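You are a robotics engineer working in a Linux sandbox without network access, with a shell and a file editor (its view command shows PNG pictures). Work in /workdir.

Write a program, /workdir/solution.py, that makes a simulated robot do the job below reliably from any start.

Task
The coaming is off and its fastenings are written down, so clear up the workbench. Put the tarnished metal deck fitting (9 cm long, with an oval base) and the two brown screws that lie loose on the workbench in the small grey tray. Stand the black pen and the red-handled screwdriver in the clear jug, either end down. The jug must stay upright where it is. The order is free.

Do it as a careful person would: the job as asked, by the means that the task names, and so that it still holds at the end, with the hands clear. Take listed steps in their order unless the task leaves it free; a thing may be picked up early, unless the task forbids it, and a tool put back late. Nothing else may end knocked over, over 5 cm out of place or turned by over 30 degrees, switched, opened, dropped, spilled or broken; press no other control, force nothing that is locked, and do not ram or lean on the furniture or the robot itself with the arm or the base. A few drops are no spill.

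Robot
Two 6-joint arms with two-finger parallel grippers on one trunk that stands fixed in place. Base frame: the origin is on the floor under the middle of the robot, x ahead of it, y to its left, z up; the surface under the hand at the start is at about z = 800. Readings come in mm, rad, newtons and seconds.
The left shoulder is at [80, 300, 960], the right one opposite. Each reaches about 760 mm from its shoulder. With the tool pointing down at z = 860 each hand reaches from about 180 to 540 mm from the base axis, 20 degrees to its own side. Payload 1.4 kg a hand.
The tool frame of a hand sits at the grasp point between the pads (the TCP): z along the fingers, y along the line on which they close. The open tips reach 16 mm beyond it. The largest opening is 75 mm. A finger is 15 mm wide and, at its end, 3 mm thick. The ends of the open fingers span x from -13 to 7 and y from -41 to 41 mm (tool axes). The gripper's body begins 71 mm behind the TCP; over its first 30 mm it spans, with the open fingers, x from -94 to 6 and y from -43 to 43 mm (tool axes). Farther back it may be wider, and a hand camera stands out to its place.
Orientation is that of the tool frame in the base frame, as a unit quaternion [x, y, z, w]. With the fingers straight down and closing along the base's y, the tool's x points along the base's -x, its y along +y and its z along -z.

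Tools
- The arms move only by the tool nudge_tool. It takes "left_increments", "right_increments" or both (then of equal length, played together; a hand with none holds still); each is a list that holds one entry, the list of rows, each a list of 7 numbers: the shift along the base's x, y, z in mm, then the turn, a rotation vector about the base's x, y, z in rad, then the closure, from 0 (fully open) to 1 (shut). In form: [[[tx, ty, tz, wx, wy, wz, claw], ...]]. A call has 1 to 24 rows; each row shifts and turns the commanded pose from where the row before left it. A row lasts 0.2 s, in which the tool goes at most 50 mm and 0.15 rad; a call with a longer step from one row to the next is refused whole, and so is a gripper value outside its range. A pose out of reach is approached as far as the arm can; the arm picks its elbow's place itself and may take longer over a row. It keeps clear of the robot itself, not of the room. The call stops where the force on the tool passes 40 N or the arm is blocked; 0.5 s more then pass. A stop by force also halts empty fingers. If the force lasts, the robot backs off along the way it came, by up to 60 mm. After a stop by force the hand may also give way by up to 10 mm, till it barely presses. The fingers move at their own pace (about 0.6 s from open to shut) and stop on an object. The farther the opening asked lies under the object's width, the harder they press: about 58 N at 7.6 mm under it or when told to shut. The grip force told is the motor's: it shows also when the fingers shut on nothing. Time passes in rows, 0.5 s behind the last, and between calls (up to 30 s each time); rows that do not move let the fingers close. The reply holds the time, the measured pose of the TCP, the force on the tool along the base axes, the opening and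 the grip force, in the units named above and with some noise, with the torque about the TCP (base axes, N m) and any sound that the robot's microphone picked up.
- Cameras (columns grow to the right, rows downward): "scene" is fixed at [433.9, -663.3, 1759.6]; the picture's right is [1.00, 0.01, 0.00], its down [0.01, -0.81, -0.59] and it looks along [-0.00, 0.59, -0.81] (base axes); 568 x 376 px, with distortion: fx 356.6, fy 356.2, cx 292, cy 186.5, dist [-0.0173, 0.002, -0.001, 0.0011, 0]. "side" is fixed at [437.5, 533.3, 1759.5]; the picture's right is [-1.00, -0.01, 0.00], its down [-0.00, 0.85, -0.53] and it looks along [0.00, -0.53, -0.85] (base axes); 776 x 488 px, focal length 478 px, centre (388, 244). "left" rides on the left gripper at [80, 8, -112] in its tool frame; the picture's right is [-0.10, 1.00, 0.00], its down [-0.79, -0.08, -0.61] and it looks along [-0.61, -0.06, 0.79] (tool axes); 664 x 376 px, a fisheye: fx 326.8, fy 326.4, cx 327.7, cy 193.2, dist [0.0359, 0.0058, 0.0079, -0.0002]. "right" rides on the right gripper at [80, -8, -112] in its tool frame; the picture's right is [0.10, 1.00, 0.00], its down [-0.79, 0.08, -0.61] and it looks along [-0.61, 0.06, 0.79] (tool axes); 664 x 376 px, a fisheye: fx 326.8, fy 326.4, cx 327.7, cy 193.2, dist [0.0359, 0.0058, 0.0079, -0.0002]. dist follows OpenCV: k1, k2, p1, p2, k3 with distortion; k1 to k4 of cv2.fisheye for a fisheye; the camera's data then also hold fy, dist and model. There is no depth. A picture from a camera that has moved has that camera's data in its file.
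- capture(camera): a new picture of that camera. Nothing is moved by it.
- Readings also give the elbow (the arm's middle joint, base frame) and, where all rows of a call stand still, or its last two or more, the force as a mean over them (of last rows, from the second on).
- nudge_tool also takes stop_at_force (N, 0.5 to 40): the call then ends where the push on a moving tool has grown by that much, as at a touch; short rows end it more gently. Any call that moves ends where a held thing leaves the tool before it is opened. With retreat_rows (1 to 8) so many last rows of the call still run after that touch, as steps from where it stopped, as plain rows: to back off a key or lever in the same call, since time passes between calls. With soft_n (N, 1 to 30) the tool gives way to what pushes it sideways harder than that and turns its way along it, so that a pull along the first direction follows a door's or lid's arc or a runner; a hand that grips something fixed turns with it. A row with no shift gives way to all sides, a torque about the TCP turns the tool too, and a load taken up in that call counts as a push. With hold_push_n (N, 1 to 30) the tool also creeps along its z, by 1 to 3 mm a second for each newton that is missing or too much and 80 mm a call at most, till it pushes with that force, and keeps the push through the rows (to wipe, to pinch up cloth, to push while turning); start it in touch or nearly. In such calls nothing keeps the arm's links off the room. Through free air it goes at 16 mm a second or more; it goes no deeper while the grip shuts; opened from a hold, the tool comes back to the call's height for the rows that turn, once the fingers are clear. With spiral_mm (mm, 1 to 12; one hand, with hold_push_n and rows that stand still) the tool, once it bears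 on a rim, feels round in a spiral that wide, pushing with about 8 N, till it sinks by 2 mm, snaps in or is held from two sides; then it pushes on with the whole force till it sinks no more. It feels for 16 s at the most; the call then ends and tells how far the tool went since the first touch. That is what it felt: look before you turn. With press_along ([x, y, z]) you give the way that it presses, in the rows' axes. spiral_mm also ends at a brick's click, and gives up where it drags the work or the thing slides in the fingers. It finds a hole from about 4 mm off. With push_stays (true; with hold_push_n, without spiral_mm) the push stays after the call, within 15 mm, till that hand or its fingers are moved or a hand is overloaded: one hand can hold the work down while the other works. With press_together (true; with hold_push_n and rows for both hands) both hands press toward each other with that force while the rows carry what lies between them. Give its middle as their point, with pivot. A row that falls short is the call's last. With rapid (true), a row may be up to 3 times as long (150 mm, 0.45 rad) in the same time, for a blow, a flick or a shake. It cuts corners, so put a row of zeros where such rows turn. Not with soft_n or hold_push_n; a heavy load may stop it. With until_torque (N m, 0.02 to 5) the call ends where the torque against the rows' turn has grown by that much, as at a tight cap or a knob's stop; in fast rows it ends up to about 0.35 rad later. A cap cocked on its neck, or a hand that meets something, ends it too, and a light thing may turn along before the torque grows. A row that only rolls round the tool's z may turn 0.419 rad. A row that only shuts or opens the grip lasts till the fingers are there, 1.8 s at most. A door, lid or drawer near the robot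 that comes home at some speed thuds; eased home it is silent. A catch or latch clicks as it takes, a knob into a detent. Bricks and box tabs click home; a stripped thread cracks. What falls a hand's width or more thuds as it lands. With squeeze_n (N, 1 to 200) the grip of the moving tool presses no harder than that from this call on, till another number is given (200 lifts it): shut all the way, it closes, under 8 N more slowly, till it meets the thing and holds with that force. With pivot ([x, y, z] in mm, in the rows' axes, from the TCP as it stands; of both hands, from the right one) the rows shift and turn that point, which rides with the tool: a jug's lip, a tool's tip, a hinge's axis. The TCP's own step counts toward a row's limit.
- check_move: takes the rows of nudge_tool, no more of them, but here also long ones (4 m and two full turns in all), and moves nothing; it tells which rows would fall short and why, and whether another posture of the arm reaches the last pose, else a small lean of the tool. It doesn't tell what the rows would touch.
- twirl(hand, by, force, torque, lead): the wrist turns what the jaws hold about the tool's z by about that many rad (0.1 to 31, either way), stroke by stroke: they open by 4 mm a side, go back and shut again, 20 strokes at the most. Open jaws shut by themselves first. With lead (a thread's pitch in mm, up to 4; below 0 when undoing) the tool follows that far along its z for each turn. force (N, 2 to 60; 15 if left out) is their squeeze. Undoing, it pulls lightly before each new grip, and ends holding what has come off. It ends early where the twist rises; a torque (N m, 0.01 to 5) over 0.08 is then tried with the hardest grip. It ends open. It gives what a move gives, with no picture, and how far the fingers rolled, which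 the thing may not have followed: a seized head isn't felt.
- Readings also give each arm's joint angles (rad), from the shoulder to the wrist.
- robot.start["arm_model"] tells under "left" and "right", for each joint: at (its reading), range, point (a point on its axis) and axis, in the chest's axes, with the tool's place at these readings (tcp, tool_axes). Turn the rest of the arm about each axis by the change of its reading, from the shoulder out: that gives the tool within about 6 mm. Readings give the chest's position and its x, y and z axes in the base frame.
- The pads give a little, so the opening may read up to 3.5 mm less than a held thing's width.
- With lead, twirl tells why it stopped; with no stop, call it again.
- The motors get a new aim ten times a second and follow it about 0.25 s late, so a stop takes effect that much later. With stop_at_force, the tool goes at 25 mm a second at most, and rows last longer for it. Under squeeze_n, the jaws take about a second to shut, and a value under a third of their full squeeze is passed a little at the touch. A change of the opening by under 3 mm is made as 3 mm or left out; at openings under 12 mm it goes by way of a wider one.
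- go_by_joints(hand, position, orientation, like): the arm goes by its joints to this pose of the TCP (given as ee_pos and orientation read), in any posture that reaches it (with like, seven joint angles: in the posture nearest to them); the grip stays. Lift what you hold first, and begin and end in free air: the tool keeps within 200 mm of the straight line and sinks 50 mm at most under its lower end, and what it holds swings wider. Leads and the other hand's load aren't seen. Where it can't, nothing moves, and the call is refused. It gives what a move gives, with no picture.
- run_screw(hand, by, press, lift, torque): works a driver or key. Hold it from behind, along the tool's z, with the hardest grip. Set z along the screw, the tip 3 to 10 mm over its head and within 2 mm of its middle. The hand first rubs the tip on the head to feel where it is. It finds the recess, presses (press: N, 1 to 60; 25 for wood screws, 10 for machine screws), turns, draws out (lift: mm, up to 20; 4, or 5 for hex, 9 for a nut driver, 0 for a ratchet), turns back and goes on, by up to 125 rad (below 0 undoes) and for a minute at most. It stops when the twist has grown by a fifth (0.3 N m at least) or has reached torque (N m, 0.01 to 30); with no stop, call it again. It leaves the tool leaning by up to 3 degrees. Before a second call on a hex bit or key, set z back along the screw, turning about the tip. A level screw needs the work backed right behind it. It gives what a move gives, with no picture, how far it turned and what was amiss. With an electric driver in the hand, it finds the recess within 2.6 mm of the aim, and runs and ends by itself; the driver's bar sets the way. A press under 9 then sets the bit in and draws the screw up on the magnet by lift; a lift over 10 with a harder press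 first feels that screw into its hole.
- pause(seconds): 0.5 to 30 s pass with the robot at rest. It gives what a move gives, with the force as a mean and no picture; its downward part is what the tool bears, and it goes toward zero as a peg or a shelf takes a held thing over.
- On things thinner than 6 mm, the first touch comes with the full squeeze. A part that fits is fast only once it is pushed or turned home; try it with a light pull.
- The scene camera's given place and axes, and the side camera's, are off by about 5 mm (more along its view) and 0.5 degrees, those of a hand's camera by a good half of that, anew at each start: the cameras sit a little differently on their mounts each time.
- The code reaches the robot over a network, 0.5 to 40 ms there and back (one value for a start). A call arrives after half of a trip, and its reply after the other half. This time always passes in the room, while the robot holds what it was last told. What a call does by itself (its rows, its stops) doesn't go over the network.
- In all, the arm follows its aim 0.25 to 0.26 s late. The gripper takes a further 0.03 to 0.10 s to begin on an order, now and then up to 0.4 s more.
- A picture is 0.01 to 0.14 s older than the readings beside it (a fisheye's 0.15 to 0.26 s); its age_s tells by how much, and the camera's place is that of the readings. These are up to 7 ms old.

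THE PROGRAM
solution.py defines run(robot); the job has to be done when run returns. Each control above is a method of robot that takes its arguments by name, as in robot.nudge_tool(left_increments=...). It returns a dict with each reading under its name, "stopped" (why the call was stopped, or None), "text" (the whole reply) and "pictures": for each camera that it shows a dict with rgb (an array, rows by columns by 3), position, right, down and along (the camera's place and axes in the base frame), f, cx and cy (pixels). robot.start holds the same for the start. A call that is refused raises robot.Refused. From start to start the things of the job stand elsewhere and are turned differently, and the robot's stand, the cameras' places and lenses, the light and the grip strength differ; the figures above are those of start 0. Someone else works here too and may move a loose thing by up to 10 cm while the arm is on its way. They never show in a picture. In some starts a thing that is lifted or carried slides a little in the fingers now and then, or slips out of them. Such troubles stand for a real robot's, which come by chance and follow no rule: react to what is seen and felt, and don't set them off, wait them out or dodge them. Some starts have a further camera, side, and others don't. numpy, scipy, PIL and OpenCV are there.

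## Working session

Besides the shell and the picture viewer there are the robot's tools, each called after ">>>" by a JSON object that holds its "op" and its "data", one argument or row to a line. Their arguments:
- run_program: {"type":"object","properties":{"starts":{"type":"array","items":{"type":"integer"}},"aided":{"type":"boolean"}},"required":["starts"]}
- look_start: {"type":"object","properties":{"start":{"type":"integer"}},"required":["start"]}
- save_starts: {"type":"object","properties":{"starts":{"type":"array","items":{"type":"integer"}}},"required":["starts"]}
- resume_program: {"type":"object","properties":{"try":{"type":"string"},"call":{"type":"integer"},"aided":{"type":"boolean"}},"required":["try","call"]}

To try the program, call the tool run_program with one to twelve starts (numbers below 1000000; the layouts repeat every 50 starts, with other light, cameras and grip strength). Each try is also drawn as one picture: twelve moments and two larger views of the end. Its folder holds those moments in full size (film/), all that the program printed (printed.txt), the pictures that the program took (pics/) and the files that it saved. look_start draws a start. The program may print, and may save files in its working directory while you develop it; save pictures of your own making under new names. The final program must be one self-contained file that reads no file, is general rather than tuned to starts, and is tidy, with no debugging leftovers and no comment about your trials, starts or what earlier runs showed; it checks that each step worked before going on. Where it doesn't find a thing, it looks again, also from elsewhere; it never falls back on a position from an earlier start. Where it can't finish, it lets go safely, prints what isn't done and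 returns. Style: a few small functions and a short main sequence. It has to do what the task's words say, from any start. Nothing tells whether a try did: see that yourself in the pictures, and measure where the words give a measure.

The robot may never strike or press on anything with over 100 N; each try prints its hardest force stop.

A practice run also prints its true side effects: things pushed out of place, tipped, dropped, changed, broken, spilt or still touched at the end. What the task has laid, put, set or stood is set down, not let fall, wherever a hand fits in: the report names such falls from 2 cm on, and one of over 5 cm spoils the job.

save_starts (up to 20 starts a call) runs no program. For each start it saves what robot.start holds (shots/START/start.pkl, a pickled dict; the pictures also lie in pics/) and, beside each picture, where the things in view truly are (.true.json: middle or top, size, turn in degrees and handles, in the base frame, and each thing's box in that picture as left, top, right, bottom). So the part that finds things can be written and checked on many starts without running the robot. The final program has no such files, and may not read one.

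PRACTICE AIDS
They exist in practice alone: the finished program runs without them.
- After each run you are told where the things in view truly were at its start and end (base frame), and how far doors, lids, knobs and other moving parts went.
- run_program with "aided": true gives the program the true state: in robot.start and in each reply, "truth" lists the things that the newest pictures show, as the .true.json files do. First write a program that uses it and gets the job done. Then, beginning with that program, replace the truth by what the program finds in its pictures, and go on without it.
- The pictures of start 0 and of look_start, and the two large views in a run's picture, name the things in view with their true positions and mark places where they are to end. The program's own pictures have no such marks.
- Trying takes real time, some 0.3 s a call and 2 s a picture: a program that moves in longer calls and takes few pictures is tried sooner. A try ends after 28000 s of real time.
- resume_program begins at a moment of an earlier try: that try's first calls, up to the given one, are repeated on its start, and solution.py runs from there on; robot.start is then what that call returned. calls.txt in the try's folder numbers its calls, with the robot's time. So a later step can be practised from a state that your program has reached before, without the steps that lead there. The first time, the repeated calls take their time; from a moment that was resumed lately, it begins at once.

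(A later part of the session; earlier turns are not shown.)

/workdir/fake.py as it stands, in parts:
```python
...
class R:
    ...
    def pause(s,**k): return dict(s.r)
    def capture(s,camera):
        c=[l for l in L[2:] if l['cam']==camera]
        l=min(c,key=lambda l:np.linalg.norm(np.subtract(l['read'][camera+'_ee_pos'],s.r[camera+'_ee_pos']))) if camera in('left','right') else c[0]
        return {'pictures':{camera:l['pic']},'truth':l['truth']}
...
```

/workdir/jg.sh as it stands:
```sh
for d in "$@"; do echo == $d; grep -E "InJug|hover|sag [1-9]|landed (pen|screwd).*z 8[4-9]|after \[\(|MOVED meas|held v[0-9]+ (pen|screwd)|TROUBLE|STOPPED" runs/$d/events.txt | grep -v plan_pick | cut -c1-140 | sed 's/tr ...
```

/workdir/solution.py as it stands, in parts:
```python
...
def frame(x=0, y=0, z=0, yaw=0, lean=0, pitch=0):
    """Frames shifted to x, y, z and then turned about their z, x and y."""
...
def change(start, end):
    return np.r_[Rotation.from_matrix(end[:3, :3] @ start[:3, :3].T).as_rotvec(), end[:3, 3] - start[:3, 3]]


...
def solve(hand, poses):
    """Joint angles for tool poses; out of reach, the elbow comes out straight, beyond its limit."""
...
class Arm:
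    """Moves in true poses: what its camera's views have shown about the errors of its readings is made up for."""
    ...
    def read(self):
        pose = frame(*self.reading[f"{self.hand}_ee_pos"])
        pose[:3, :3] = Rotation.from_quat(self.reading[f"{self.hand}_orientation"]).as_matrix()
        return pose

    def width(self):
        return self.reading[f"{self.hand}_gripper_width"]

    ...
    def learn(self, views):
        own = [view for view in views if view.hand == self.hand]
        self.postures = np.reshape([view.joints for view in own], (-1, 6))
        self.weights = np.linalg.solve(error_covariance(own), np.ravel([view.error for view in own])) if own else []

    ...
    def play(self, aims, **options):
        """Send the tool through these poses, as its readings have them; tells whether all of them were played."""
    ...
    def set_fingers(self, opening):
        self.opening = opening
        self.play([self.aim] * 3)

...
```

>>> {"op": "run_program", "data": {
  "starts": [80,82,84,89,51,76,78,66,70,54,71,61],
  "aided": true
}}

```text
start 80: the program ran to its end; ended at 439 s after 254 calls; force stops 0; side effects: none; picture: runs/024_start80/film.png
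truly, at the start (base frame, mm): red screwdriver middle [413.0, -343.0, 813.0], turned -148.0 degrees; measuring jug middle [645.0, -150.0, 872.0], turned 0.0 degrees; black pen middle [611.0, -380.0, 806.0], turned 51.0 degrees; old bronze screw middle [650.0, 87.0, 805.0], turned 139.0 degrees; screw tray middle [517.0, 233.0, 816.0], turned -160.0 degrees; old bronze screw middle [492.0, 95.0, 805.0], turned 78.0 degrees; fairlead middle [564.0, 39.0, 820.0], turned -90.0 degrees; spare pack release button middle [573.0, -490.0, 825.0], slid to -0.0 (shut 0.0, open 4.0); wooden wedge middle [670.0, 286.0, 809.0], turned -180.0 degrees; wooden wedge middle [670.0, 332.0, 809.0], turned -180.0 degrees; wooden wedge middle [670.0, 240.0, 809.0], turned -180.0 degrees; battery pack middle [630.0, -490.0, 822.0], turned 180.0 degrees; aft toe rail middle [788.0, 193.0, 819.0], turned 90.0 degrees; forward toe rail middle [788.0, -452.0, 819.0], turned 90.0 degrees; battery charger middle [660.0, -635.0, 824.0], turned 90.0 degrees
truly, at the end (base frame, mm): red screwdriver middle [651.0, -132.0, 869.0], turned -139.0 degrees; measuring jug middle [645.0, -152.0, 872.0], turned -1.0 degrees; black pen middle [659.0, -163.0, 868.0], turned -22.0 degrees; old bronze screw middle [553.0, 242.0, 811.0], turned -159.0 degrees; screw tray middle [514.0, 232.0, 816.0], turned -160.0 degrees; old bronze screw middle [551.0, 256.0, 808.0], turned 105.0 degrees; fairlead middle [501.0, 224.0, 824.0], turned 51.0 degrees; spare pack release button middle [573.0, -490.0, 825.0], slid to -0.0 (shut 0.0, open 4.0); battery pack middle [630.0, -490.0, 822.0], turned 180.0 degrees; wooden wedge middle [670.0, 332.0, 809.0], turned -180.0 degrees; wooden wedge middle [670.0, 286.0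, 809.0], turned -180.0 degrees
truly, parts that move: spare pack release button slides from 0 (shut) to 4 (open) mm: -0 at the start, -0 to -0 on the way, -0 at the end

start 82: the program ran to its end; ended at 499 s after 281 calls; force stops 0; side effects: none; picture: runs/024_start82/film.png
truly, at the start (base frame, mm): red screwdriver middle [337.0, -195.0, 813.0], turned -146.0 degrees; measuring jug middle [610.0, -174.0, 872.0], turned -71.0 degrees; black pen middle [467.0, -115.0, 806.0], turned 102.0 degrees; old bronze screw middle [383.0, 204.0, 805.0], turned -78.0 degrees; screw tray middle [545.0, 257.0, 816.0], turned -176.0 degrees; old bronze screw middle [308.0, 221.0, 805.0], turned 72.0 degrees; fairlead middle [593.0, 112.0, 820.0], turned -51.0 degrees; spare pack release button middle [523.0, -390.0, 825.0], slid to -0.0 (shut 0.0, open 4.0); battery pack middle [580.0, -390.0, 822.0], turned 180.0 degrees; wooden wedge middle [620.0, 340.0, 809.0], turned -180.0 degrees; wooden wedge middle [620.0, 386.0, 809.0], turned -180.0 degrees; wooden wedge middle [620.0, 432.0, 809.0], turned -180.0 degrees; battery charger middle [610.0, -535.0, 824.0], turned 90.0 degrees; aft toe rail middle [738.0, 293.0, 819.0], turned 90.0 degrees; forward toe rail middle [738.0, -352.0, 819.0], turned 90.0 degrees; sanding block middle [805.0, 310.0, 815.0], turned 92.0 degrees
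truly, at the end (base frame, mm): red screwdriver middle [628.0, -167.0, 868.0], turned 137.0 degrees; measuring jug middle [610.0, -174.0, 872.0], turned -71.0 degrees; black pen middle [626.0, -140.0, 866.0], turned 29.0 degrees; old bronze screw middle [575.0, 244.0, 808.0], turned -3.0 degrees; screw tray middle [548.0, 257.0, 816.0], turned -176.0 degrees; old bronze screw middle [589.0, 260.0, 808.0], turned -174.0 degrees; fairlead middle [548.0, 267.0, 824.0], turned 29.0 degrees; spare pack release button middle [523.0, -390.0, 825.0], slid to -0.0 (shut 0.0, open 4.0); battery pack middle [580.0, -390.0, 822.0], turned 180.0 degrees; wooden wedge middle [620.0, 432.0, 809.0], turned -180.0 degrees; wooden wedge middle [620.0, 386.0, 809.0], turned -180.0 degrees; battery charger middle [610.0, -535.0, 824.0], turned 90.0 degrees; wooden wedge middle [620.0, 340.0, 809.0], turned -180.0 degrees; battery charger plug middle [595.0, -698.0, 875.0], turned -180.0 degrees; battery charger cord middle [608.0, -657.0, 811.0]
truly, parts that move: spare pack release button slides from 0 (shut) to 4 (open) mm: -0 at the start, -0 to -0 on the way, -0 at the end; sheet winch turns from 0 (shut) to 360 (open) degrees: 0 at the start, 0 to 0 on the way, 0 at the end
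the pen has slipped out

start 84: the program ran to its end; ended at 403 s after 231 calls; force stops 0; side effects: none; picture: runs/024_start84/film.png
truly, at the start (base frame, mm): red screwdriver middle [362.0, -103.0, 813.0], turned 129.0 degrees; measuring jug middle [595.0, -100.0, 872.0], turned 0.0 degrees; black pen middle [625.0, -315.0, 806.0], turned -143.0 degrees; old bronze screw middle [396.0, 28.0, 805.0], turned 121.0 degrees; screw tray middle [468.0, 247.0, 816.0], turned 60.0 degrees; old bronze screw middle [404.0, 139.0, 805.0], turned 145.0 degrees; fairlead middle [652.0, 148.0, 820.0], turned 36.0 degrees; spare pack release button middle [523.0, -440.0, 825.0], slid to -0.0 (shut 0.0, open 4.0); wooden wedge middle [620.0, 290.0, 809.0], turned -180.0 degrees; wooden wedge middle [620.0, 336.0, 809.0], turned -180.0 degrees; wooden wedge middle [620.0, 382.0, 809.0], turned -180.0 degrees; battery pack middle [580.0, -440.0, 822.0], turned 180.0 degrees; aft toe rail middle [738.0, 243.0, 819.0], turned 90.0 degrees; forward toe rail middle [738.0, -402.0, 819.0], turned 90.0 degrees; battery charger middle [610.0, -585.0, 824.0], turned 90.0 degrees; sanding block middle [805.0, 260.0, 815.0], turned 92.0 degrees
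truly, at the end (base frame, mm): red screwdriver middle [606.0, -106.0, 869.0], turned 170.0 degrees; measuring jug middle [595.0, -100.0, 872.0], turned 0.0 degrees; black pen middle [592.0, -73.0, 867.0], turned 80.0 degrees; old bronze screw middle [511.0, 270.0, 807.0], turned 137.0 degrees; screw tray middle [469.0, 243.0, 816.0], turned 59.0 degrees; old bronze screw middle [484.0, 278.0, 809.0], turned 66.0 degrees; fairlead middle [480.0, 235.0, 824.0], turned 52.0 degrees; spare pack release button middle [523.0, -440.0, 825.0], slid to -0.0 (shut 0.0, open 4.0); battery pack middle [580.0, -440.0, 822.0], turned 180.0 degrees; wooden wedge middle [620.0, 382.0, 809.0], turned -180.0 degrees; wooden wedge middle [620.0, 336.0, 809.0], turned -180.0 degrees; battery charger middle [610.0, -585.0, 824.0], turned 90.0 degrees; wooden wedge middle [620.0, 290.0, 809.0], turned -180.0 degrees; battery charger plug middle [595.0, -748.0, 875.0], turned -180.0 degrees
truly, parts that move: spare pack release button slides from 0 (shut) to 4 (open) mm: -0 at the start, -0 to -0 on the way, -0 at the end

start 89: the program ran to its end; ended at 483 s after 273 calls; force stops 0; side effects: none; picture: runs/024_start89/film.png
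truly, at the start (base frame, mm): red screwdriver middle [384.0, -315.0, 813.0], turned -157.0 degrees; measuring jug middle [595.0, 0.0, 872.0], turned 0.0 degrees; black pen middle [549.0, -196.0, 806.0], turned -80.0 degrees; old bronze screw middle [347.0, 157.0, 805.0], turned -38.0 degrees; screw tray middle [496.0, 247.0, 816.0], turned -97.0 degrees; old bronze screw middle [404.0, 324.0, 805.0], turned 94.0 degrees; fairlead middle [644.0, 204.0, 820.0], turned 174.0 degrees; spare pack release button middle [523.0, -340.0, 825.0], slid to -0.0 (shut 0.0, open 4.0); battery pack middle [580.0, -340.0, 822.0], turned 180.0 degrees; wooden wedge middle [620.0, 390.0, 809.0], turned -180.0 degrees; wooden wedge middle [620.0, 436.0, 809.0], turned -180.0 degrees; wooden wedge middle [620.0, 482.0, 809.0], turned -180.0 degrees; battery charger middle [610.0, -485.0, 824.0], turned 90.0 degrees; forward toe rail middle [738.0, -302.0, 819.0], turned 90.0 degrees; aft toe rail middle [738.0, 343.0, 819.0], turned 90.0 degrees; battery charger cord middle [608.0, -607.0, 811.0]
truly, at the end (base frame, mm): red screwdriver middle [596.0, 20.0, 869.0], turned -91.0 degrees; measuring jug middle [594.0, -5.0, 872.0], turned -4.0 degrees; black pen middle [610.0, -6.0, 868.0], turned -3.0 degrees; old bronze screw middle [507.0, 285.0, 808.0], turned -91.0 degrees; screw tray middle [499.0, 249.0, 816.0], turned -97.0 degrees; old bronze screw middle [527.0, 279.0, 807.0], turned -79.0 degrees; fairlead middle [498.0, 233.0, 824.0], turned 126.0 degrees; spare pack release button middle [523.0, -340.0, 825.0], slid to -0.0 (shut 0.0, open 4.0); battery pack middle [580.0, -340.0, 822.0], turned 180.0 degrees; wooden wedge middle [620.0, 436.0, 809.0], turned -180.0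 degrees; wooden wedge middle [620.0, 482.0, 809.0], turned -180.0 degrees; battery charger middle [610.0, -485.0, 824.0], turned 90.0 degrees; wooden wedge middle [620.0, 390.0, 809.0], turned -180.0 degrees; battery charger plug middle [595.0, -648.0, 875.0], turned -180.0 degrees; battery charger cord middle [608.0, -607.0, 811.0]
truly, parts that move: spare pack release button slides from 0 (shut) to 4 (open) mm: -0 at the start, -0 to -0 on the way, -0 at the end
the screwdriver isn't in the fingers

start 51: the program ran to its end; ended at 387 s after 228 calls; force stops 0; side effects: none; picture: runs/024_start51/film.png
truly, at the start (base frame, mm): red screwdriver middle [337.0, -255.0, 813.0], turned -131.0 degrees; measuring jug middle [495.0, -100.0, 872.0], turned 0.0 degrees; black pen middle [487.0, -263.0, 806.0], turned -102.0 degrees; old bronze screw middle [414.0, 60.0, 805.0], turned -54.0 degrees; screw tray middle [517.0, 156.0, 816.0], turned 180.0 degrees; old bronze screw middle [330.0, 92.0, 805.0], turned -47.0 degrees; fairlead middle [529.0, -3.0, 820.0], turned 176.0 degrees; wooden wedge middle [520.0, 290.0, 809.0], turned -180.0 degrees; wooden wedge middle [520.0, 336.0, 809.0], turned -180.0 degrees; wooden wedge middle [520.0, 382.0, 809.0], turned -180.0 degrees; spare pack release button middle [423.0, -440.0, 825.0], slid to -0.0 (shut 0.0, open 4.0); battery pack middle [480.0, -440.0, 822.0], turned 180.0 degrees; aft toe rail middle [638.0, 243.0, 819.0], turned 90.0 degrees; forward toe rail middle [638.0, -402.0, 819.0], turned 90.0 degrees; battery charger middle [510.0, -585.0, 824.0], turned 90.0 degrees; sanding block middle [705.0, 260.0, 815.0], turned 92.0 degrees
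truly, at the end (base frame, mm): red screwdriver middle [485.0, -75.0, 869.0], turned -107.0 degrees; measuring jug middle [492.0, -100.0, 872.0], turned 3.0 degrees; black pen middle [506.0, -110.0, 867.0], turned -18.0 degrees; old bronze screw middle [558.0, 177.0, 808.0], turned 29.0 degrees; screw tray middle [521.0, 158.0, 816.0], turned 180.0 degrees; old bronze screw middle [552.0, 151.0, 808.0], turned -2.0 degrees; fairlead middle [512.0, 169.0, 824.0], turned -137.0 degrees; spare pack release button middle [423.0, -440.0, 825.0], slid to -0.0 (shut 0.0, open 4.0); battery pack middle [480.0, -440.0, 822.0], turned 180.0 degrees; wooden wedge middle [520.0, 382.0, 809.0], turned -180.0 degrees; wooden wedge middle [520.0, 336.0, 809.0], turned -180.0 degrees; battery charger middle [510.0, -585.0, 824.0], turned 90.0 degrees; wooden wedge middle [520.0, 290.0, 809.0], turned -180.0 degrees; battery charger plug middle [495.0, -748.0, 875.0], turned -180.0 degrees; forward toe rail middle [638.0, -402.0, 819.0], turned 90.0 degrees; battery charger cord middle [508.0, -707.0, 811.0]
truly, parts that move: spare pack release button slides from 0 (shut) to 4 (open) mm: -0 at the start, -0 to -0 on the way, -0 at the end

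start 76: the program ran to its end; ended at 420 s after 234 calls; force stops 0; side effects: none; picture: runs/024_start76/film.png
truly, at the start (base frame, mm): red screwdriver middle [389.0, -45.0, 813.0], turned 111.0 degrees; measuring jug middle [539.0, -96.0, 872.0], turned -93.0 degrees; black pen middle [542.0, -244.0, 806.0], turned -152.0 degrees; old bronze screw middle [450.0, 61.0, 805.0], turned -108.0 degrees; screw tray middle [398.0, 264.0, 816.0], turned -93.0 degrees; old bronze screw middle [315.0, 143.0, 805.0], turned 52.0 degrees; fairlead middle [550.0, 85.0, 820.0], turned 117.0 degrees; spare pack release button middle [423.0, -390.0, 825.0], slid to -0.0 (shut 0.0, open 4.0); battery pack middle [480.0, -390.0, 822.0], turned 180.0 degrees; wooden wedge middle [520.0, 340.0, 809.0], turned -180.0 degrees; wooden wedge middle [520.0, 386.0, 809.0], turned -180.0 degrees; wooden wedge middle [520.0, 432.0, 809.0], turned -180.0 degrees; aft toe rail middle [638.0, 293.0, 819.0], turned 90.0 degrees; forward toe rail middle [638.0, -352.0, 819.0], turned 90.0 degrees; battery charger middle [510.0, -535.0, 824.0], turned 90.0 degrees; sanding block middle [705.0, 310.0, 815.0], turned 92.0 degrees
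truly, at the end (base frame, mm): red screwdriver middle [546.0, -55.0, 866.0], turned -84.0 degrees; measuring jug middle [539.0, -95.0, 872.0], turned -93.0 degrees; black pen middle [568.0, -93.0, 867.0], turned -20.0 degrees; old bronze screw middle [402.0, 298.0, 808.0], turned 89.0 degrees; screw tray middle [394.0, 265.0, 816.0], turned -93.0 degrees; old bronze screw middle [393.0, 304.0, 808.0], turned -90.0 degrees; fairlead middle [405.0, 266.0, 828.0], turned -106.0 degrees; spare pack release button middle [423.0, -390.0, 825.0], slid to -0.0 (shut 0.0, open 4.0); battery pack middle [480.0, -390.0, 822.0], turned 180.0 degrees; wooden wedge middle [520.0, 432.0, 809.0], turned -180.0 degrees; wooden wedge middle [520.0, 386.0, 809.0], turned -180.0 degrees; battery charger middle [510.0, -535.0, 824.0], turned 90.0 degrees; wooden wedge middle [520.0, 340.0, 809.0], turned -180.0 degrees; battery charger plug middle [495.0, -698.0, 875.0], turned -180.0 degrees; battery charger cord middle [508.0, -657.0, 811.0]; forward toe rail middle [638.0, -352.0, 819.0], turned 90.0 degrees
truly, parts that move: spare pack release button slides from 0 (shut) to 4 (open) mm: -0 at the start, -0 to -0 on the way, -0 at the end

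start 78: the program ran to its end; ended at 404 s after 232 calls; force stops 0; side effects: none; picture: runs/024_start78/film.png
truly, at the start (base frame, mm): red screwdriver middle [402.0, -368.0, 813.0], turned -134.0 degrees; measuring jug middle [441.0, -103.0, 872.0], turned 150.0 degrees; black pen middle [635.0, -136.0, 806.0], turned 79.0 degrees; old bronze screw middle [430.0, 79.0, 805.0], turned -30.0 degrees; screw tray middle [467.0, 192.0, 816.0], turned 18.0 degrees; old bronze screw middle [327.0, 292.0, 805.0], turned 17.0 degrees; fairlead middle [652.0, 210.0, 820.0], turned 150.0 degrees; spare pack release button middle [523.0, -390.0, 825.0], slid to -0.0 (shut 0.0, open 4.0); battery pack middle [580.0, -390.0, 822.0], turned 180.0 degrees; wooden wedge middle [620.0, 340.0, 809.0], turned -180.0 degrees; wooden wedge middle [620.0, 386.0, 809.0], turned -180.0 degrees; wooden wedge middle [620.0, 432.0, 809.0], turned -180.0 degrees; battery charger middle [610.0, -535.0, 824.0], turned 90.0 degrees; aft toe rail middle [738.0, 293.0, 819.0], turned 90.0 degrees; forward toe rail middle [738.0, -352.0, 819.0], turned 90.0 degrees; sanding block middle [805.0, 310.0, 815.0], turned 92.0 degrees
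truly, at the end (base frame, mm): red screwdriver middle [484.0, -120.0, 867.0], turned 129.0 degrees; measuring jug middle [442.0, -103.0, 872.0], turned 150.0 degrees; black pen middle [458.0, -82.0, 867.0], turned 79.0 degrees; screw tray middle [462.0, 189.0, 816.0], turned 18.0 degrees; fairlead middle [467.0, 185.0, 829.0], turned -163.0 degrees; spare pack release button middle [523.0, -390.0, 825.0], slid to -0.0 (shut 0.0, open 4.0); battery pack middle [580.0, -390.0, 822.0], turned 180.0 degrees; wooden wedge middle [620.0, 432.0, 809.0], turned -180.0 degrees; wooden wedge middle [620.0, 386.0, 809.0], turned -180.0 degrees; battery charger middle [610.0, -535.0, 824.0], turned 90.0 degrees; wooden wedge middle [620.0, 340.0, 809.0], turned -180.0 degrees; battery charger plug middle [595.0, -698.0, 875.0], turned -180.0 degrees; battery charger cord middle [608.0, -657.0, 811.0]
truly, parts that move: spare pack release button slides from 0 (shut) to 4 (open) mm: -0 at the start, -0 to -0 on the way, -0 at the end

start 66: the program ran to its end; ended at 517 s after 283 calls; force stops 0; side effects: none; picture: runs/024_start66/film.png
truly, at the start (base frame, mm): red screwdriver middle [372.0, -141.0, 813.0], turned 160.0 degrees; measuring jug middle [595.0, -100.0, 872.0], turned 0.0 degrees; black pen middle [621.0, -257.0, 806.0], turned -137.0 degrees; old bronze screw middle [415.0, 7.0, 805.0], turned -67.0 degrees; screw tray middle [445.0, 238.0, 816.0], turned -95.0 degrees; old bronze screw middle [300.0, 162.0, 805.0], turned -42.0 degrees; fairlead middle [556.0, 150.0, 820.0], turned -73.0 degrees; spare pack release button middle [523.0, -440.0, 825.0], slid to -0.0 (shut 0.0, open 4.0); wooden wedge middle [620.0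, 290.0, 809.0], turned -180.0 degrees; wooden wedge middle [620.0, 336.0, 809.0], turned -180.0 degrees; wooden wedge middle [620.0, 382.0, 809.0], turned -180.0 degrees; battery pack middle [580.0, -440.0, 822.0], turned 180.0 degrees; aft toe rail middle [738.0, 243.0, 819.0], turned 90.0 degrees; battery charger middle [610.0, -585.0, 824.0], turned 90.0 degrees; forward toe rail middle [738.0, -402.0, 819.0], turned 90.0 degrees; sanding block middle [805.0, 260.0, 815.0], turned 92.0 degrees
truly, at the end (base frame, mm): red screwdriver middle [595.0, -75.0, 869.0], turned -102.0 degrees; measuring jug middle [595.0, -100.0, 872.0], turned 0.0 degrees; black pen middle [610.0, -112.0, 868.0], turned -27.0 degrees; old bronze screw middle [449.0, 274.0, 808.0], turned -80.0 degrees; screw tray middle [444.0, 239.0, 816.0], turned -94.0 degrees; old bronze screw middle [414.0, 279.0, 808.0], turned -111.0 degrees; fairlead middle [447.0, 245.0, 820.0], turned -74.0 degrees; spare pack release button middle [523.0, -440.0, 825.0], slid to -0.0 (shut 0.0, open 4.0); battery pack middle [580.0, -440.0, 822.0], turned 180.0 degrees; wooden wedge middle [620.0, 382.0, 809.0], turned -180.0 degrees; wooden wedge middle [620.0, 336.0, 809.0], turned -180.0 degrees; battery charger middle [610.0, -585.0, 824.0], turned 90.0 degrees; wooden wedge middle [620.0, 290.0, 809.0], turned -180.0 degrees; battery charger plug middle [595.0, -748.0, 875.0], turned -180.0 degrees
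truly, parts that move: spare pack release button slides from 0 (shut) to 4 (open) mm: -0 at the start, -0 to -0 on the way, -0 at the end
the fitting has slipped out

start 70: the program ran to its end; ended at 581 s after 311 calls; force stops 0; side effects: none; picture: runs/024_start70/film.png
truly, at the start (base frame, mm): red screwdriver middle [528.0, -172.0, 813.0], turned 167.0 degrees; measuring jug middle [623.0, 19.0, 872.0], turned 106.0 degrees; black pen middle [531.0, -237.0, 806.0], turned -8.0 degrees; old bronze screw middle [433.0, 195.0, 805.0], turned 122.0 degrees; screw tray middle [475.0, 361.0, 816.0], turned -87.0 degrees; old bronze screw middle [523.0, 164.0, 805.0], turned -128.0 degrees; fairlead middle [628.0, 180.0, 820.0], turned -59.0 degrees; spare pack release button middle [523.0, -340.0, 825.0], slid to -0.0 (shut 0.0, open 4.0); battery pack middle [580.0, -340.0, 822.0], turned 180.0 degrees; wooden wedge middle [620.0, 390.0, 809.0], turned -180.0 degrees; wooden wedge middle [620.0, 436.0, 809.0], turned -180.0 degrees; wooden wedge middle [620.0, 482.0, 809.0], turned -180.0 degrees; battery charger middle [610.0, -485.0, 824.0], turned 90.0 degrees; aft toe rail middle [738.0, 343.0, 819.0], turned 90.0 degrees; forward toe rail middle [738.0, -302.0, 819.0], turned 90.0 degrees; battery charger cord middle [608.0, -607.0, 811.0]
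truly, at the end (base frame, mm): red screwdriver middle [648.0, 5.0, 868.0], turned -160.0 degrees; measuring jug middle [621.0, 17.0, 872.0], turned 100.0 degrees; black pen middle [633.0, -34.0, 867.0], turned -87.0 degrees; old bronze screw middle [478.0, 392.0, 808.0], turned 95.0 degrees; screw tray middle [472.0, 360.0, 816.0], turned -87.0 degrees; old bronze screw middle [465.0, 391.0, 812.0], turned -175.0 degrees; fairlead middle [482.0, 346.0, 820.0], turned -61.0 degrees; spare pack release button middle [523.0, -340.0, 825.0], slid to -0.0 (shut 0.0, open 4.0); wooden wedge middle [602.0, 404.0, 809.0], turned -178.0 degrees; battery pack middle [580.0, -340.0, 822.0], turned 180.0 degrees; wooden wedge middle [620.0, 439.0, 809.0], turned -177.0 degrees; wooden wedge middle [620.0, 482.0, 809.0], turned -180.0 degrees; battery charger middle [610.0, -485.0, 824.0], turned 90.0 degrees; battery charger plug middle [595.0, -648.0, 875.0], turned -180.0 degrees; battery charger cord middle [608.0, -607.0, 811.0]
truly, parts that move: spare pack release button slides from 0 (shut) to 4 (open) mm: -0 at the start, -0 to -0 on the way, -0 at the end
the fitting has slipped out
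there is no good grip on the fitting

start 54: the program ran to its end; ended at 475 s after 272 calls; force stops 0; side effects: none; picture: runs/024_start54/film.png
truly, at the start (base frame, mm): red screwdriver middle [433.0, -294.0, 813.0], turned -149.0 degrees; measuring jug middle [645.0, -50.0, 872.0], turned 0.0 degrees; black pen middle [704.0, -274.0, 806.0], turned 54.0 degrees; old bronze screw middle [429.0, 89.0, 805.0], turned -80.0 degrees; screw tray middle [552.0, 194.0, 816.0], turned 94.0 degrees; old bronze screw middle [434.0, 291.0, 805.0], turned 173.0 degrees; fairlead middle [704.0, 210.0, 820.0], turned -131.0 degrees; spare pack release button middle [573.0, -390.0, 825.0], slid to -0.0 (shut 0.0, open 4.0); battery pack middle [630.0, -390.0, 822.0], turned 180.0 degrees; wooden wedge middle [670.0, 340.0, 809.0], turned -180.0 degrees; wooden wedge middle [670.0, 386.0, 809.0], turned -180.0 degrees; wooden wedge middle [670.0, 432.0, 809.0], turned -180.0 degrees; battery charger middle [660.0, -535.0, 824.0], turned 90.0 degrees; aft toe rail middle [788.0, 293.0, 819.0], turned 90.0 degrees; forward toe rail middle [788.0, -352.0, 819.0], turned 90.0 degrees; battery charger cord middle [658.0, -657.0, 811.0]
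truly, at the end (base frame, mm): red screwdriver middle [637.0, -34.0, 870.0], turned -113.0 degrees; measuring jug middle [634.0, -62.0, 872.0], turned -7.0 degrees; black pen middle [649.0, -74.0, 868.0], turned -34.0 degrees; old bronze screw middle [561.0, 231.0, 809.0], turned -84.0 degrees; screw tray middle [549.0, 194.0, 816.0], turned 94.0 degrees; old bronze screw middle [548.0, 227.0, 812.0], turned -177.0 degrees; fairlead middle [563.0, 174.0, 824.0], turned 135.0 degrees; spare pack release button middle [573.0, -390.0, 825.0], slid to -0.0 (shut 0.0, open 4.0); battery pack middle [630.0, -390.0, 822.0], turned 180.0 degrees; wooden wedge middle [670.0, 432.0, 809.0], turned -180.0 degrees; wooden wedge middle [670.0, 386.0, 809.0], turned -180.0 degrees; wooden wedge middle [670.0, 340.0, 809.0], turned -180.0 degrees; battery charger middle [660.0, -535.0, 824.0], turned 90.0 degrees
truly, parts that move: spare pack release button slides from 0 (shut) to 4 (open) mm: -0 at the start, -0 to -0 on the way, -0 at the end; sheet winch turns from 0 (shut) to 360 (open) degrees: 0 at the start, 0 to 0 on the way, 0 at the end
the pen isn't in the fingers

start 71: the program ran to its end; ended at 394 s after 238 calls; force stops 0; side effects: none; picture: runs/024_start71/film.png
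truly, at the start (base frame, mm): red screwdriver middle [382.0, -302.0, 813.0], turned -118.0 degrees; measuring jug middle [633.0, -54.0, 872.0], turned 81.0 degrees; black pen middle [384.0, -166.0, 806.0], turned 155.0 degrees; old bronze screw middle [466.0, 212.0, 805.0], turned 30.0 degrees; screw tray middle [591.0, 280.0, 816.0], turned -19.0 degrees; old bronze screw middle [399.0, 116.0, 805.0], turned 168.0 degrees; fairlead middle [503.0, 75.0, 820.0], turned 2.0 degrees; spare pack release button middle [523.0, -340.0, 825.0], slid to -0.0 (shut 0.0, open 4.0); battery pack middle [580.0, -340.0, 822.0], turned 180.0 degrees; wooden wedge middle [620.0, 390.0, 809.0], turned -180.0 degrees; wooden wedge middle [620.0, 436.0, 809.0], turned -180.0 degrees; battery charger middle [610.0, -485.0, 824.0], turned 90.0 degrees; wooden wedge middle [620.0, 482.0, 809.0], turned -180.0 degrees; forward toe rail middle [738.0, -302.0, 819.0], turned 90.0 degrees; aft toe rail middle [738.0, 343.0, 819.0], turned 90.0 degrees; battery charger cord middle [608.0, -607.0, 811.0]
truly, at the end (base frame, mm): red screwdriver middle [644.0, -77.0, 869.0], turned 135.0 degrees; measuring jug middle [618.0, -52.0, 872.0], turned 87.0 degrees; black pen middle [615.0, -60.0, 850.0], turned -179.0 degrees; screw tray middle [526.0, 318.0, 816.0], turned -19.0 degrees; old bronze screw middle [502.0, 337.0, 808.0], turned 153.0 degrees; fairlead middle [533.0, 319.0, 829.0], turned -20.0 degrees; spare pack release button middle [523.0, -340.0, 825.0], slid to -0.0 (shut 0.0, open 4.0); battery pack middle [580.0, -340.0, 822.0], turned 180.0 degrees; wooden wedge middle [620.0, 436.0, 809.0], turned -180.0 degrees; wooden wedge middle [620.0, 482.0, 809.0], turned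 -180.0 degrees; wooden wedge middle [620.0, 390.0, 809.0], turned -180.0 degrees; battery charger middle [610.0, -485.0, 824.0], turned 90.0 degrees; battery charger plug middle [595.0, -648.0, 875.0], turned -180.0 degrees; battery charger cord middle [608.0, -607.0, 811.0]
truly, parts that move: spare pack release button slides from 0 (shut) to 4 (open) mm: -0 at the start, -0 to -0 on the way, -0 at the end

start 61: the program ran to its end; ended at 412 s after 232 calls; force stops 0; side effects: none; picture: runs/024_start61/film.png
truly, at the start (base frame, mm): red screwdriver middle [399.0, -242.0, 813.0], turned 159.0 degrees; measuring jug middle [613.0, 40.0, 872.0], turned 80.0 degrees; black pen middle [499.0, -229.0, 806.0], turned 94.0 degrees; old bronze screw middle [419.0, 39.0, 805.0], turned -9.0 degrees; screw tray middle [457.0, 275.0, 816.0], turned -79.0 degrees; old bronze screw middle [397.0, 132.0, 805.0], turned -169.0 degrees; fairlead middle [660.0, 211.0, 820.0], turned -55.0 degrees; spare pack release button middle [523.0, -340.0, 825.0], slid to -0.0 (shut 0.0, open 4.0); battery pack middle [580.0, -340.0, 822.0], turned 180.0 degrees; wooden wedge middle [620.0, 390.0, 809.0], turned -180.0 degrees; wooden wedge middle [620.0, 436.0, 809.0], turned -180.0 degrees; battery charger middle [610.0, -485.0, 824.0], turned 90.0 degrees; wooden wedge middle [620.0, 482.0, 809.0], turned -180.0 degrees; forward toe rail middle [738.0, -302.0, 819.0], turned 90.0 degrees; aft toe rail middle [738.0, 343.0, 819.0], turned 90.0 degrees; battery charger cord middle [608.0, -607.0, 811.0]
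truly, at the end (base frame, mm): red screwdriver middle [612.0, 8.0, 868.0], turned 126.0 degrees; measuring jug middle [591.0, 38.0, 872.0], turned 88.0 degrees; black pen middle [590.0, 29.0, 850.0], turned 170.0 degrees; old bronze screw middle [429.0, 302.0, 809.0], turned 16.0 degrees; screw tray middle [454.0, 272.0, 816.0], turned -78.0 degrees; old bronze screw middle [455.0, 303.0, 807.0], turned 102.0 degrees; fairlead middle [453.0, 262.0, 827.0], turned -91.0 degrees; spare pack release button middle [523.0, -340.0, 825.0], slid to -0.0 (shut 0.0, open 4.0); battery pack middle [580.0, -340.0, 822.0], turned 180.0 degrees; battery charger middle [610.0, -485.0, 824.0], turned 90.0 degrees; wooden wedge middle [620.0, 436.0, 809.0], turned -180.0 degrees; wooden wedge middle [620.0, 482.0, 809.0], turned -180.0 degrees; wooden wedge middle [620.0, 390.0, 809.0], turned -180.0 degrees; battery charger plug middle [595.0, -648.0, 875.0], turned -180.0 degrees; battery charger cord middle [608.0, -607.0, 811.0]
truly, parts that move: spare pack release button slides from 0 (shut) to 4 (open) mm: -0 at the start, -0 to -0 on the way, -0 at the end
```

```bash
cd /workdir; sh jg.sh 024_start71 024_start61 024_start54 024_start70 024_start89; python3 ev.py 024_start70 024_start66 024_start82 | cut -c1-150
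```

```text
== 024_start71
 273.1 plan_put InJug (641,-49,929|h52 t62 l-1) 6.5 clear 9
 279.8   held v24 pen w 12.5  [ 3.  3. -0.]
 279.8 plan_put InJug (643,-45,929|h50 t62 l-2) 6.5 clear 8
 285.5   hover est-plan -2 true foot over rim 45.0 true-est [-0. -1. -2.]
 294.4   landed pen true-est [-0. -4. -3.] z 869.0 tilt 79
 299.0    MOVED measuring jug [619. -51. 872.] by 14
 299.0   after [('ck pen', 131, 850.0)]
 324.7 plan_put InJug (655,-77,931|h-3 t61 l3) 11.9 clear 6
 330.6   held v26 screwdriver w 25.1  [ 4. -1. -2.]
 335.1   held v27 screwdriver w 25.1  [ 4. -0. -4.]
 335.1 plan_put InJug (637,-73,931|h-3 t60 l2) 8.8 clear 9
 340.6   hover est-plan -2 true foot over rim 42.0 true-est [ 2.  2. -4.]
 349.6   landed screwdriver true-est [ 1. -1. -5.] z 870.0 tilt 85
 354.4   after [('driver', 81, 869.0), ('ck pen', 131, 850.0)]
== 024_start61
 239.7 plan_put InJug (638,19,928|h9 t64 l3) 10.9 clear 5
 246.4   held v21 pen w 12.7  [-1. -2.  2.]
 246.4 plan_put InJug (620,47,929|h54 t65 l-3) 11.0 clear 4
 251.8   hover est-plan -3 true foot over rim 47.0 true-est [-2. -1.  0.]
 260.8   landed pen true-est [-2. -4. -1.] z 868.0 tilt 77
 265.4    MOVED measuring jug [591.  38. 872.] by 22
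 265.4   after [('ck pen', 88, 864.0)]
 309.5   after [('ck pen', 88, 864.0)]
 341.4 plan_put InJug (635,8,930|h-35 t63 l0) 7.2 clear 8
 349.5   held v24 screwdriver w 25.4  [10. -6.  1.]
 354.6   held v25 screwdriver w 25.4  [ 9. -2.  0.]
 354.6 plan_put InJug (613,6,929|h-31 t62 l-0) 5.1 clear 8
 360.1   hover est-plan -13 true foot over rim 27.0 true-est [-4.  3. -8.]
 366.9   landed screwdriver true-est [-4.  6. -9.] z 869.0 tilt 80
 371.6   after [('driver', 76, 868.0), ('ck pen', 126, 850.0)]
== 024_start54
 230.8 TROUBLE pick the pen isn't in the fingers
 311.4 plan_put InJug (652,-60,929|h-8 t63 l1) 5.7 clear 10
 319.3   held v24 pen w 10.5  [-3. -1.  0.]
 319.3 plan_put InJug (653,-61,929|h-7 t63 l2) 5.7 clear 9
 325.7   hover est-plan -13 true foot over rim 39.0 true-est [ 1. -0.  3.]
 334.7   landed pen true-est [-1.  0.  3.] z 869.0 tilt 85
 339.4    MOVED measuring jug [634. -62. 872.] by 16
 339.4   after [('ck pen', 81, 868.0)]
 381.2   after [('ck pen', 81, 868.0)]
 404.8 plan_put InJug (642,-32,930|h53 t63 l-1) 11.7 clear 8
 411.6   held v27 screwdriver w 25.2  [ 4.  4. -4.]
 415.7   held v28 screwdriver w 25.2  [ 4.  3. -4.]
 415.7 plan_put InJug (628,-37,930|h56 t62 l-0) 9.1 clear 8
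 422.1   hover est-plan -11 true foot over rim 30.0 true-est [ 3.  4. -8.]
 429.6   landed screwdriver true-est [ 4. -0. -8.] z 870.0 tilt 86
 434.3   after [('driver', 80, 870.0), ('ck pen', 83, 868.0)]
== 024_start70
 199.6 STOPPED stopped in row 24 (left hand): the held thing left the tool; the commanded pose is now the measured one
 206.8 TROUBLE put the fitting has slipped out
 279.7 plan_put InJug (648,9,928|h-2 t63 l-2) 8.3 clear 8
 287.4   held v22 pen w 12.5  [ 4. -2.  1.]
 287.4 plan_put InJug (635,-19,929|h-54 t64 l2) 8.8 clear 6
 294.1   hover est-plan -4 true foot over rim 44.0 true-est [-4. -1. -1.]
 302.9   landed pen true-est [-2.  3. -0.] z 869.0 tilt 81
 307.5   after [('ck pen', 82, 867.0)]
 357.0   after [('ck pen', 82, 867.0)]
 385.8 plan_put InJug (652,10,930|h-6 t62 l-3) 14.4 clear 4
 393.4   held v25 screwdriver w 25.3  [ 5. -3.  0.]
 393.4 plan_put InJug (646,8,930|h-7 t62 l-4) 14.8 clear 4
 399.2   hover est-plan -6 true foot over rim 39.0 true-est [-3. -2. -4.]
 406.4   landed screwdriver true-est [-3. -1. -5.] z 870.0 tilt 83
 410.9   after [('driver', 74, 868.0), ('ck pen', 82, 867.0)]
 487.4 TROUBLE pick there is no good grip on the fitting
 540.6   after [('driver', 74, 868.0), ('ck pen', 82, 867.0)]
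== 024_start89
 291.5 plan_put InJug (605,-7,928|h-5 t64 l1) 5.6 clear 9
 297.9   held v22 pen w 12.6  [ 4. -1.  1.]
 297.9 plan_put InJug (608,-5,928|h-3 t64 l1) 5.7 clear 9
 303.9   hover est-plan -4 true foot over rim 43.0 true-est [-2.  0. -4.]
 312.9   landed pen true-est [-3.  0. -3.] z 869.0 tilt 78
 317.7    MOVED measuring jug [594.  -5. 872.] by 5
 317.7   after [('ck pen', 74, 868.0)]
 345.4 TROUBLE pick the screwdriver isn't in the fingers
 389.5   after [('ck pen', 74, 868.0)]
 411.5 plan_put InJug (593,23,930|h56 t61 l-2) 11.7 clear 6
 421.2   held v27 screwdriver w 26.2  [ 3.  2. -2.]
 421.2 plan_put InJug (592,21,930|h58 t62 l-2) 12.2 clear 6
 427.6   hover est-plan -4 true foot over rim 41.0 true-est [ 0.  2. -3.]
 436.6   landed screwdriver true-est [ 1. -3. -3.] z 870.0 tilt 82
 441.4   after [('driver', 81, 869.0), ('ck pen', 74, 868.0)]
== 024_start70
 171.2 plan_pick fitting left (624,195,817|h-53 t33 l-1) open 71 InTray [12.9, 15.8]
 186.0   touch high -0.9 miss [ 5.3 -2.7] [-0.5 -1.5  0.1] Fz 5.9 w 70.9
 192.9   LAG [-11.   1. -43.] [0. 4. 0.]
 199.6 TEXT heard: thud
 202.3    MOVED wooden wedge [602. 404. 809.] by 23
 202.3   held v19 fitting w 0.0 true centre in planned frame [-105.   59. -172.]
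 206.8 TROUBLE put the fitting has slipped out
 287.4 plan_put InJug (635,-19,929|h-54 t64 l2) 8.8 clear 6
 302.9   touch high -1.4 miss [ 5.4 -2.6] [-1.1 -1.8  0.2] Fz 4.1 w 12.5
 307.5   LAG [ -2.   0. -35.] [1. 3. 0.]
 342.1 plan_put OnBench (398,13,817|h72 t13 l1) 16.2 clear 81
 353.0   touch high 9.0 miss [1.7 2.1] [ 0.6 -0.5  0. ] Fz 4.5 w 25.3
 450.7 find fitting v26 0.68 (678,408|74) off(-1,-4,24) z816 
 487.4 TROUBLE pick there is no good grip on the fitting
 497.6 find fitting v39 0.94 (682,411|66) off(3,-1,16) z816 reg 0.2deg 1.2mm
 497.6 plan_pick fitting left (675,397,820|h76 t43 l-15) open 55 InTray [43.2, 48.2]
 509.4   touch high 2.1 miss [5.5 1.5] [ 0.3 -0.9  0.7] Fz 3.7 w 54.7
 516.1   LAG [-12.  -3. -43.] [-1.  4. -0.]
 579.4 end cpu 211
== 024_start66
 186.7   held v19 fitting w 0.0 true centre in planned frame [ -39.   35. -202.]
 196.0 TROUBLE put the fitting has slipped out
 392.0 find fitting v25 1.07 (604,104|-3) off(4,13,-3) z815 
 449.0   LAG [ -9.   3. -39.] [ 1.  4. -0.]
 515.5 end cpu 178
== 024_start82
 101.9 plan_put InTray (572,257,820|h3 t33 l-2) 2.8 clear 17
 111.4   touch high 1.6 miss [5.9 0.5] [ 0.1 -1.6  0.1] Fz 3.8 w 3.5
 147.1 plan_put InTray (572,254,820|h3 t22 l-6) 6.4 clear 17
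 155.2   touch high 7.6 miss [3.9 0.3] [-0.2 -1.3  0. ] Fz 4.2 w 3.5
 185.4   LAG [ -5.   2. -37.] [1. 2. 0.]
 190.5 plan_put InTray (528,258,822|h20 t26 l0) 9.1 clear 7
 199.2   touch high 7.5 miss [6.1 1.3] [ 0.2 -1.9  0.2] Fz 2.7 w 27.3
 236.0 TEXT heard: thud
 238.4   held v21 pen w 0.0 true centre in planned frame [ 18. 122. -70.]
 243.3 TROUBLE put the pen has slipped out
 387.9   route free 7 (7,69)
 498.0 end cpu 180
```

```bash
cd /workdir; grep -n "" runs/024_start61/calls.txt | awk '{print substr($0,1,150)}' | grep -E " 2(5[0-9]|6[0-9])\.[0-9]" | head -20; awk '$1>250 && $1<267' runs/024_start61/moves.txt; echo; grep -n "" runs/024_start71/calls.txt | awk '{print substr($0,1,150)}' | grep -E " 29[0-9]\.[0-9]" | head; awk '$1>285 && $1<300' runs/024_start71/moves.txt
```

```text
134:134 251.8 s nudge_tool
135:135 251.8 s capture
136:136 255.0 s nudge_tool
137:137 256.1 s nudge_tool
138:138 257.7 s nudge_tool
139:139 259.2 s nudge_tool
140:140 260.8 s nudge_tool
141:141 260.8 s capture
142:142 261.8 s nudge_tool
143:143 263.1 s nudge_tool
144:144 265.4 s nudge_tool
145:145 265.5 s capture
251.8 nudge_tool [('right_increments', 12)] ('r', [583.0, 1.0, 1115.0], [-6.0, -2.0, -2.0], 12.7)
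255.0 nudge_tool [('right_increments', 13)] ('r', [620.0, 44.0, 978.0], [-0.0, -0.0, 2.0], 12.7)
256.1 nudge_tool [('right_increments', 3)] ('r', [619.0, 47.0, 949.0], [2.0, 0.0, 2.0], 12.7)
257.7 nudge_tool [('right_increments', 5)] ('r', [620.0, 47.0, 934.0], [0.0, -2.0, 2.0], 12.7)
259.2 nudge_tool [('right_increments', 5)] ('r', [621.0, 48.0, 926.0], [-0.0, -0.0, 3.0], 12.7)
260.8 nudge_tool [('right_increments', 5)] ('r', [623.0, 49.0, 926.0], [2.0, 0.0, 4.0], 12.7)
261.8 nudge_tool [('right_increments', 2)] ('r', [623.0, 50.0, 926.0], [-3.0, -2.0, 0.0], 12.7)
263.1 nudge_tool [('right_increments', 3)] ('r', [621.0, 48.0, 922.0], [-3.0, -2.0, 1.0], 26.7)
265.4 nudge_tool [('right_increments', 9)] ('r', [585.0, 4.0, 1011.0], [7.0, 3.0, -0.0], 26.7)

168:168 291.3 s nudge_tool
169:169 292.9 s nudge_tool
170:170 294.4 s nudge_tool
171:171 294.4 s capture
172:172 295.3 s nudge_tool
173:173 296.7 s nudge_tool
174:174 299.0 s nudge_tool
175:175 299.0 s capture
285.5 nudge_tool [('right_increments', 9)] ('r', [609.0, -84.0, 1123.0], [-10.0, -2.0, -6.0], 12.5)
288.6 nudge_tool [('right_increments', 13)] ('r', [645.0, -40.0, 986.0], [-3.0, -0.0, 2.0], 12.5)
289.8 nudge_tool [('right_increments', 3)] ('r', [642.0, -37.0, 956.0], [-0.0, -2.0, 2.0], 12.5)
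291.3 nudge_tool [('right_increments', 5)] ('r', [642.0, -36.0, 941.0], [0.0, -1.0, 3.0], 12.5)
292.9 nudge_tool [('right_increments', 5)] ('r', [644.0, -35.0, 937.0], [0.0, 0.0, 3.0], 12.5)
294.4 nudge_tool [('right_increments', 5)] ('r', [646.0, -35.0, 937.0], [1.0, -0.0, 3.0], 12.5)
295.3 nudge_tool [('right_increments', 2)] ('r', [646.0, -34.0, 937.0], [-4.0, -2.0, 0.0], 12.5)
296.7 nudge_tool [('right_increments', 3)] ('r', [642.0, -36.0, 933.0], [-6.0, -2.0, 1.0], 26.4)
299.0 nudge_tool [('right_increments', 9)] ('r', [602.0, -74.0, 1024.0], [2.0, 1.0, -3.0], 26.4)
```

```bash
cd /workdir; cat > probe4.py <<'E'

def run(robot):
    arm = Arm.__new__(Arm); arm.robot, arm.hand, arm.reading = robot, 'right', robot.start
    arm.learn([]); arm.reading = robot.pause(seconds=0.5); arm.aim, arm.opening, arm.load = arm.read(), 0, None
    s0 = arm.read(); rad = frame(yaw=solve('right', s0)[0])[:3, :3]
    def show(tag):
        tr = robot.capture(camera='scene')['truth']
        c = change(s0, arm.read()); a = change(s0, arm.aim)
        print(tag, 'aim', (a[3:] @ rad).round(), 'got', (c[3:] @ rad).round(1), np.degrees(c[:3] @ rad).round(1), [(t['centre'], t['tilt']) for t in tr if t['name'] in ('measuring jug', 'black pen')])
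    show('start')
    out = rad[:, 0]
    for h, o in ((8, 2), (16, 5)):
        arm.play([frame(*(out * o + [0, 0, h])) @ s0]); show('up')
    arm.set_fingers(arm.width() + 14); show('open')
    for h, o in ((24, 7), (32, 8), (40, 8), (50, 8), (60, 8)):
        arm.play([frame(*(out * o + [0, 0, h])) @ s0]); show('up')
E
cat src/[a-e]*.py probe4.py > solution.py
```

```text
(no output)
```

>>> {"op": "resume_program", "data": {
  "try": "024_start61",
  "call": 141,
  "aided": true
}}

```text
start 61: the program ran to its end; ended at 269 s after 18 calls; force stops 0; side effects: none; picture: runs/025_start61/film.png
truly, at the start (base frame, mm): red screwdriver middle [399.0, -242.0, 813.0], turned 159.0 degrees; measuring jug middle [613.0, 40.0, 872.0], turned 80.0 degrees; black pen middle [499.0, -229.0, 806.0], turned 94.0 degrees; old bronze screw middle [419.0, 39.0, 805.0], turned -9.0 degrees; screw tray middle [457.0, 275.0, 816.0], turned -79.0 degrees; old bronze screw middle [397.0, 132.0, 805.0], turned -169.0 degrees; fairlead middle [660.0, 211.0, 820.0], turned -55.0 degrees; spare pack release button middle [523.0, -340.0, 825.0], slid to -0.0 (shut 0.0, open 4.0); battery pack middle [580.0, -340.0, 822.0], turned 180.0 degrees; wooden wedge middle [620.0, 390.0, 809.0], turned -180.0 degrees; wooden wedge middle [620.0, 436.0, 809.0], turned -180.0 degrees; battery charger middle [610.0, -485.0, 824.0], turned 90.0 degrees; wooden wedge middle [620.0, 482.0, 809.0], turned -180.0 degrees; forward toe rail middle [738.0, -302.0, 819.0], turned 90.0 degrees; aft toe rail middle [738.0, 343.0, 819.0], turned 90.0 degrees; battery charger cord middle [608.0, -607.0, 811.0]
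truly, at the end (base frame, mm): red screwdriver middle [399.0, -242.0, 813.0], turned 159.0 degrees; measuring jug middle [613.0, 40.0, 872.0], turned 80.0 degrees; black pen middle [627.0, 50.0, 867.0], turned 68.0 degrees; old bronze screw middle [429.0, 302.0, 809.0], turned 16.0 degrees; screw tray middle [454.0, 272.0, 816.0], turned -78.0 degrees; old bronze screw middle [455.0, 303.0, 807.0], turned 102.0 degrees; fairlead middle [453.0, 262.0, 827.0], turned -91.0 degrees; long screwdriver middle [795.0, 69.0, 813.0], turned -92.0 degrees; aft toe rail middle [738.0, 343.0, 819.0], turned 90.0 degrees; wooden wedge middle [620.0, 390.0, 809.0], turned -180.0 degrees; oil pot middle [960.0, 145.0, 828.0], turned 90.0 degrees; wooden wedge middle [620.0, 436.0, 809.0], turned -180.0 degrees; wooden wedge middle [620.0, 482.0, 809.0], turned -180.0 degrees; sanding block middle [805.0, 360.0, 815.0], turned 92.0 degrees; forward toe rail middle [738.0, -302.0, 819.0], turned 90.0 degrees; rubber mallet middle [845.0, -340.0, 825.0], turned 93.0 degrees
truly, parts that move: spare pack release button slides from 0 (shut) to 4 (open) mm: -0 at the start, -0 to -0 on the way, -0 at the end
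start aim [0. 0. 0.] got [0. 0. 0.] [0. 0. 0.] [([613.0, 40.0, 872.0], 0), ([627.0, 47.0, 868.0], 77)]
up aim [2. 0. 8.] got [-0.5  0.3  0.4] [-0.   0.2 -0.1] [([613.0, 40.0, 872.0], 0), ([626.0, 47.0, 868.0], 76)]
up aim [ 5. -0. 16.] got [0.2 0.4 0.5] [-0.   1.4 -0. ] [([613.0, 40.0, 872.0], 0), ([626.0, 47.0, 868.0], 75)]
open aim [ 5. -0. 16.] got [ 0.   0.  -0.3] [-0.   2.  -0.1] [([613.0, 40.0, 872.0], 0), ([627.0, 50.0, 867.0], 72)]
up aim [ 7. -0. 24.] got [ 3.  -0.4  8.5] [-0.   1.7 -0.1] [([613.0, 40.0, 872.0], 0), ([627.0, 50.0, 867.0], 72)]
up aim [ 8.  0. 32.] got [ 3.7 -0.4 14.1] [-0.   1.8 -0. ] [([613.0, 40.0, 872.0], 0), ([627.0, 50.0, 867.0], 72)]
up aim [ 8.  0. 40.] got [ 3.1  0.4 17.5] [0.  2.3 0.1] [([613.0, 40.0, 872.0], 0), ([627.0, 50.0, 867.0], 72)]
up aim [ 8.  0. 50.] got [ 3.5  0.  24.7] [ 0.1  2.4 -0. ] [([613.0, 40.0, 872.0], 0), ([627.0, 50.0, 867.0], 72)]
up aim [ 8.  0. 60.] got [ 2.6  0.4 29.7] [-0.   2.9 -0. ] [([613.0, 40.0, 872.0], 0), ([627.0, 50.0, 867.0], 72)]
```

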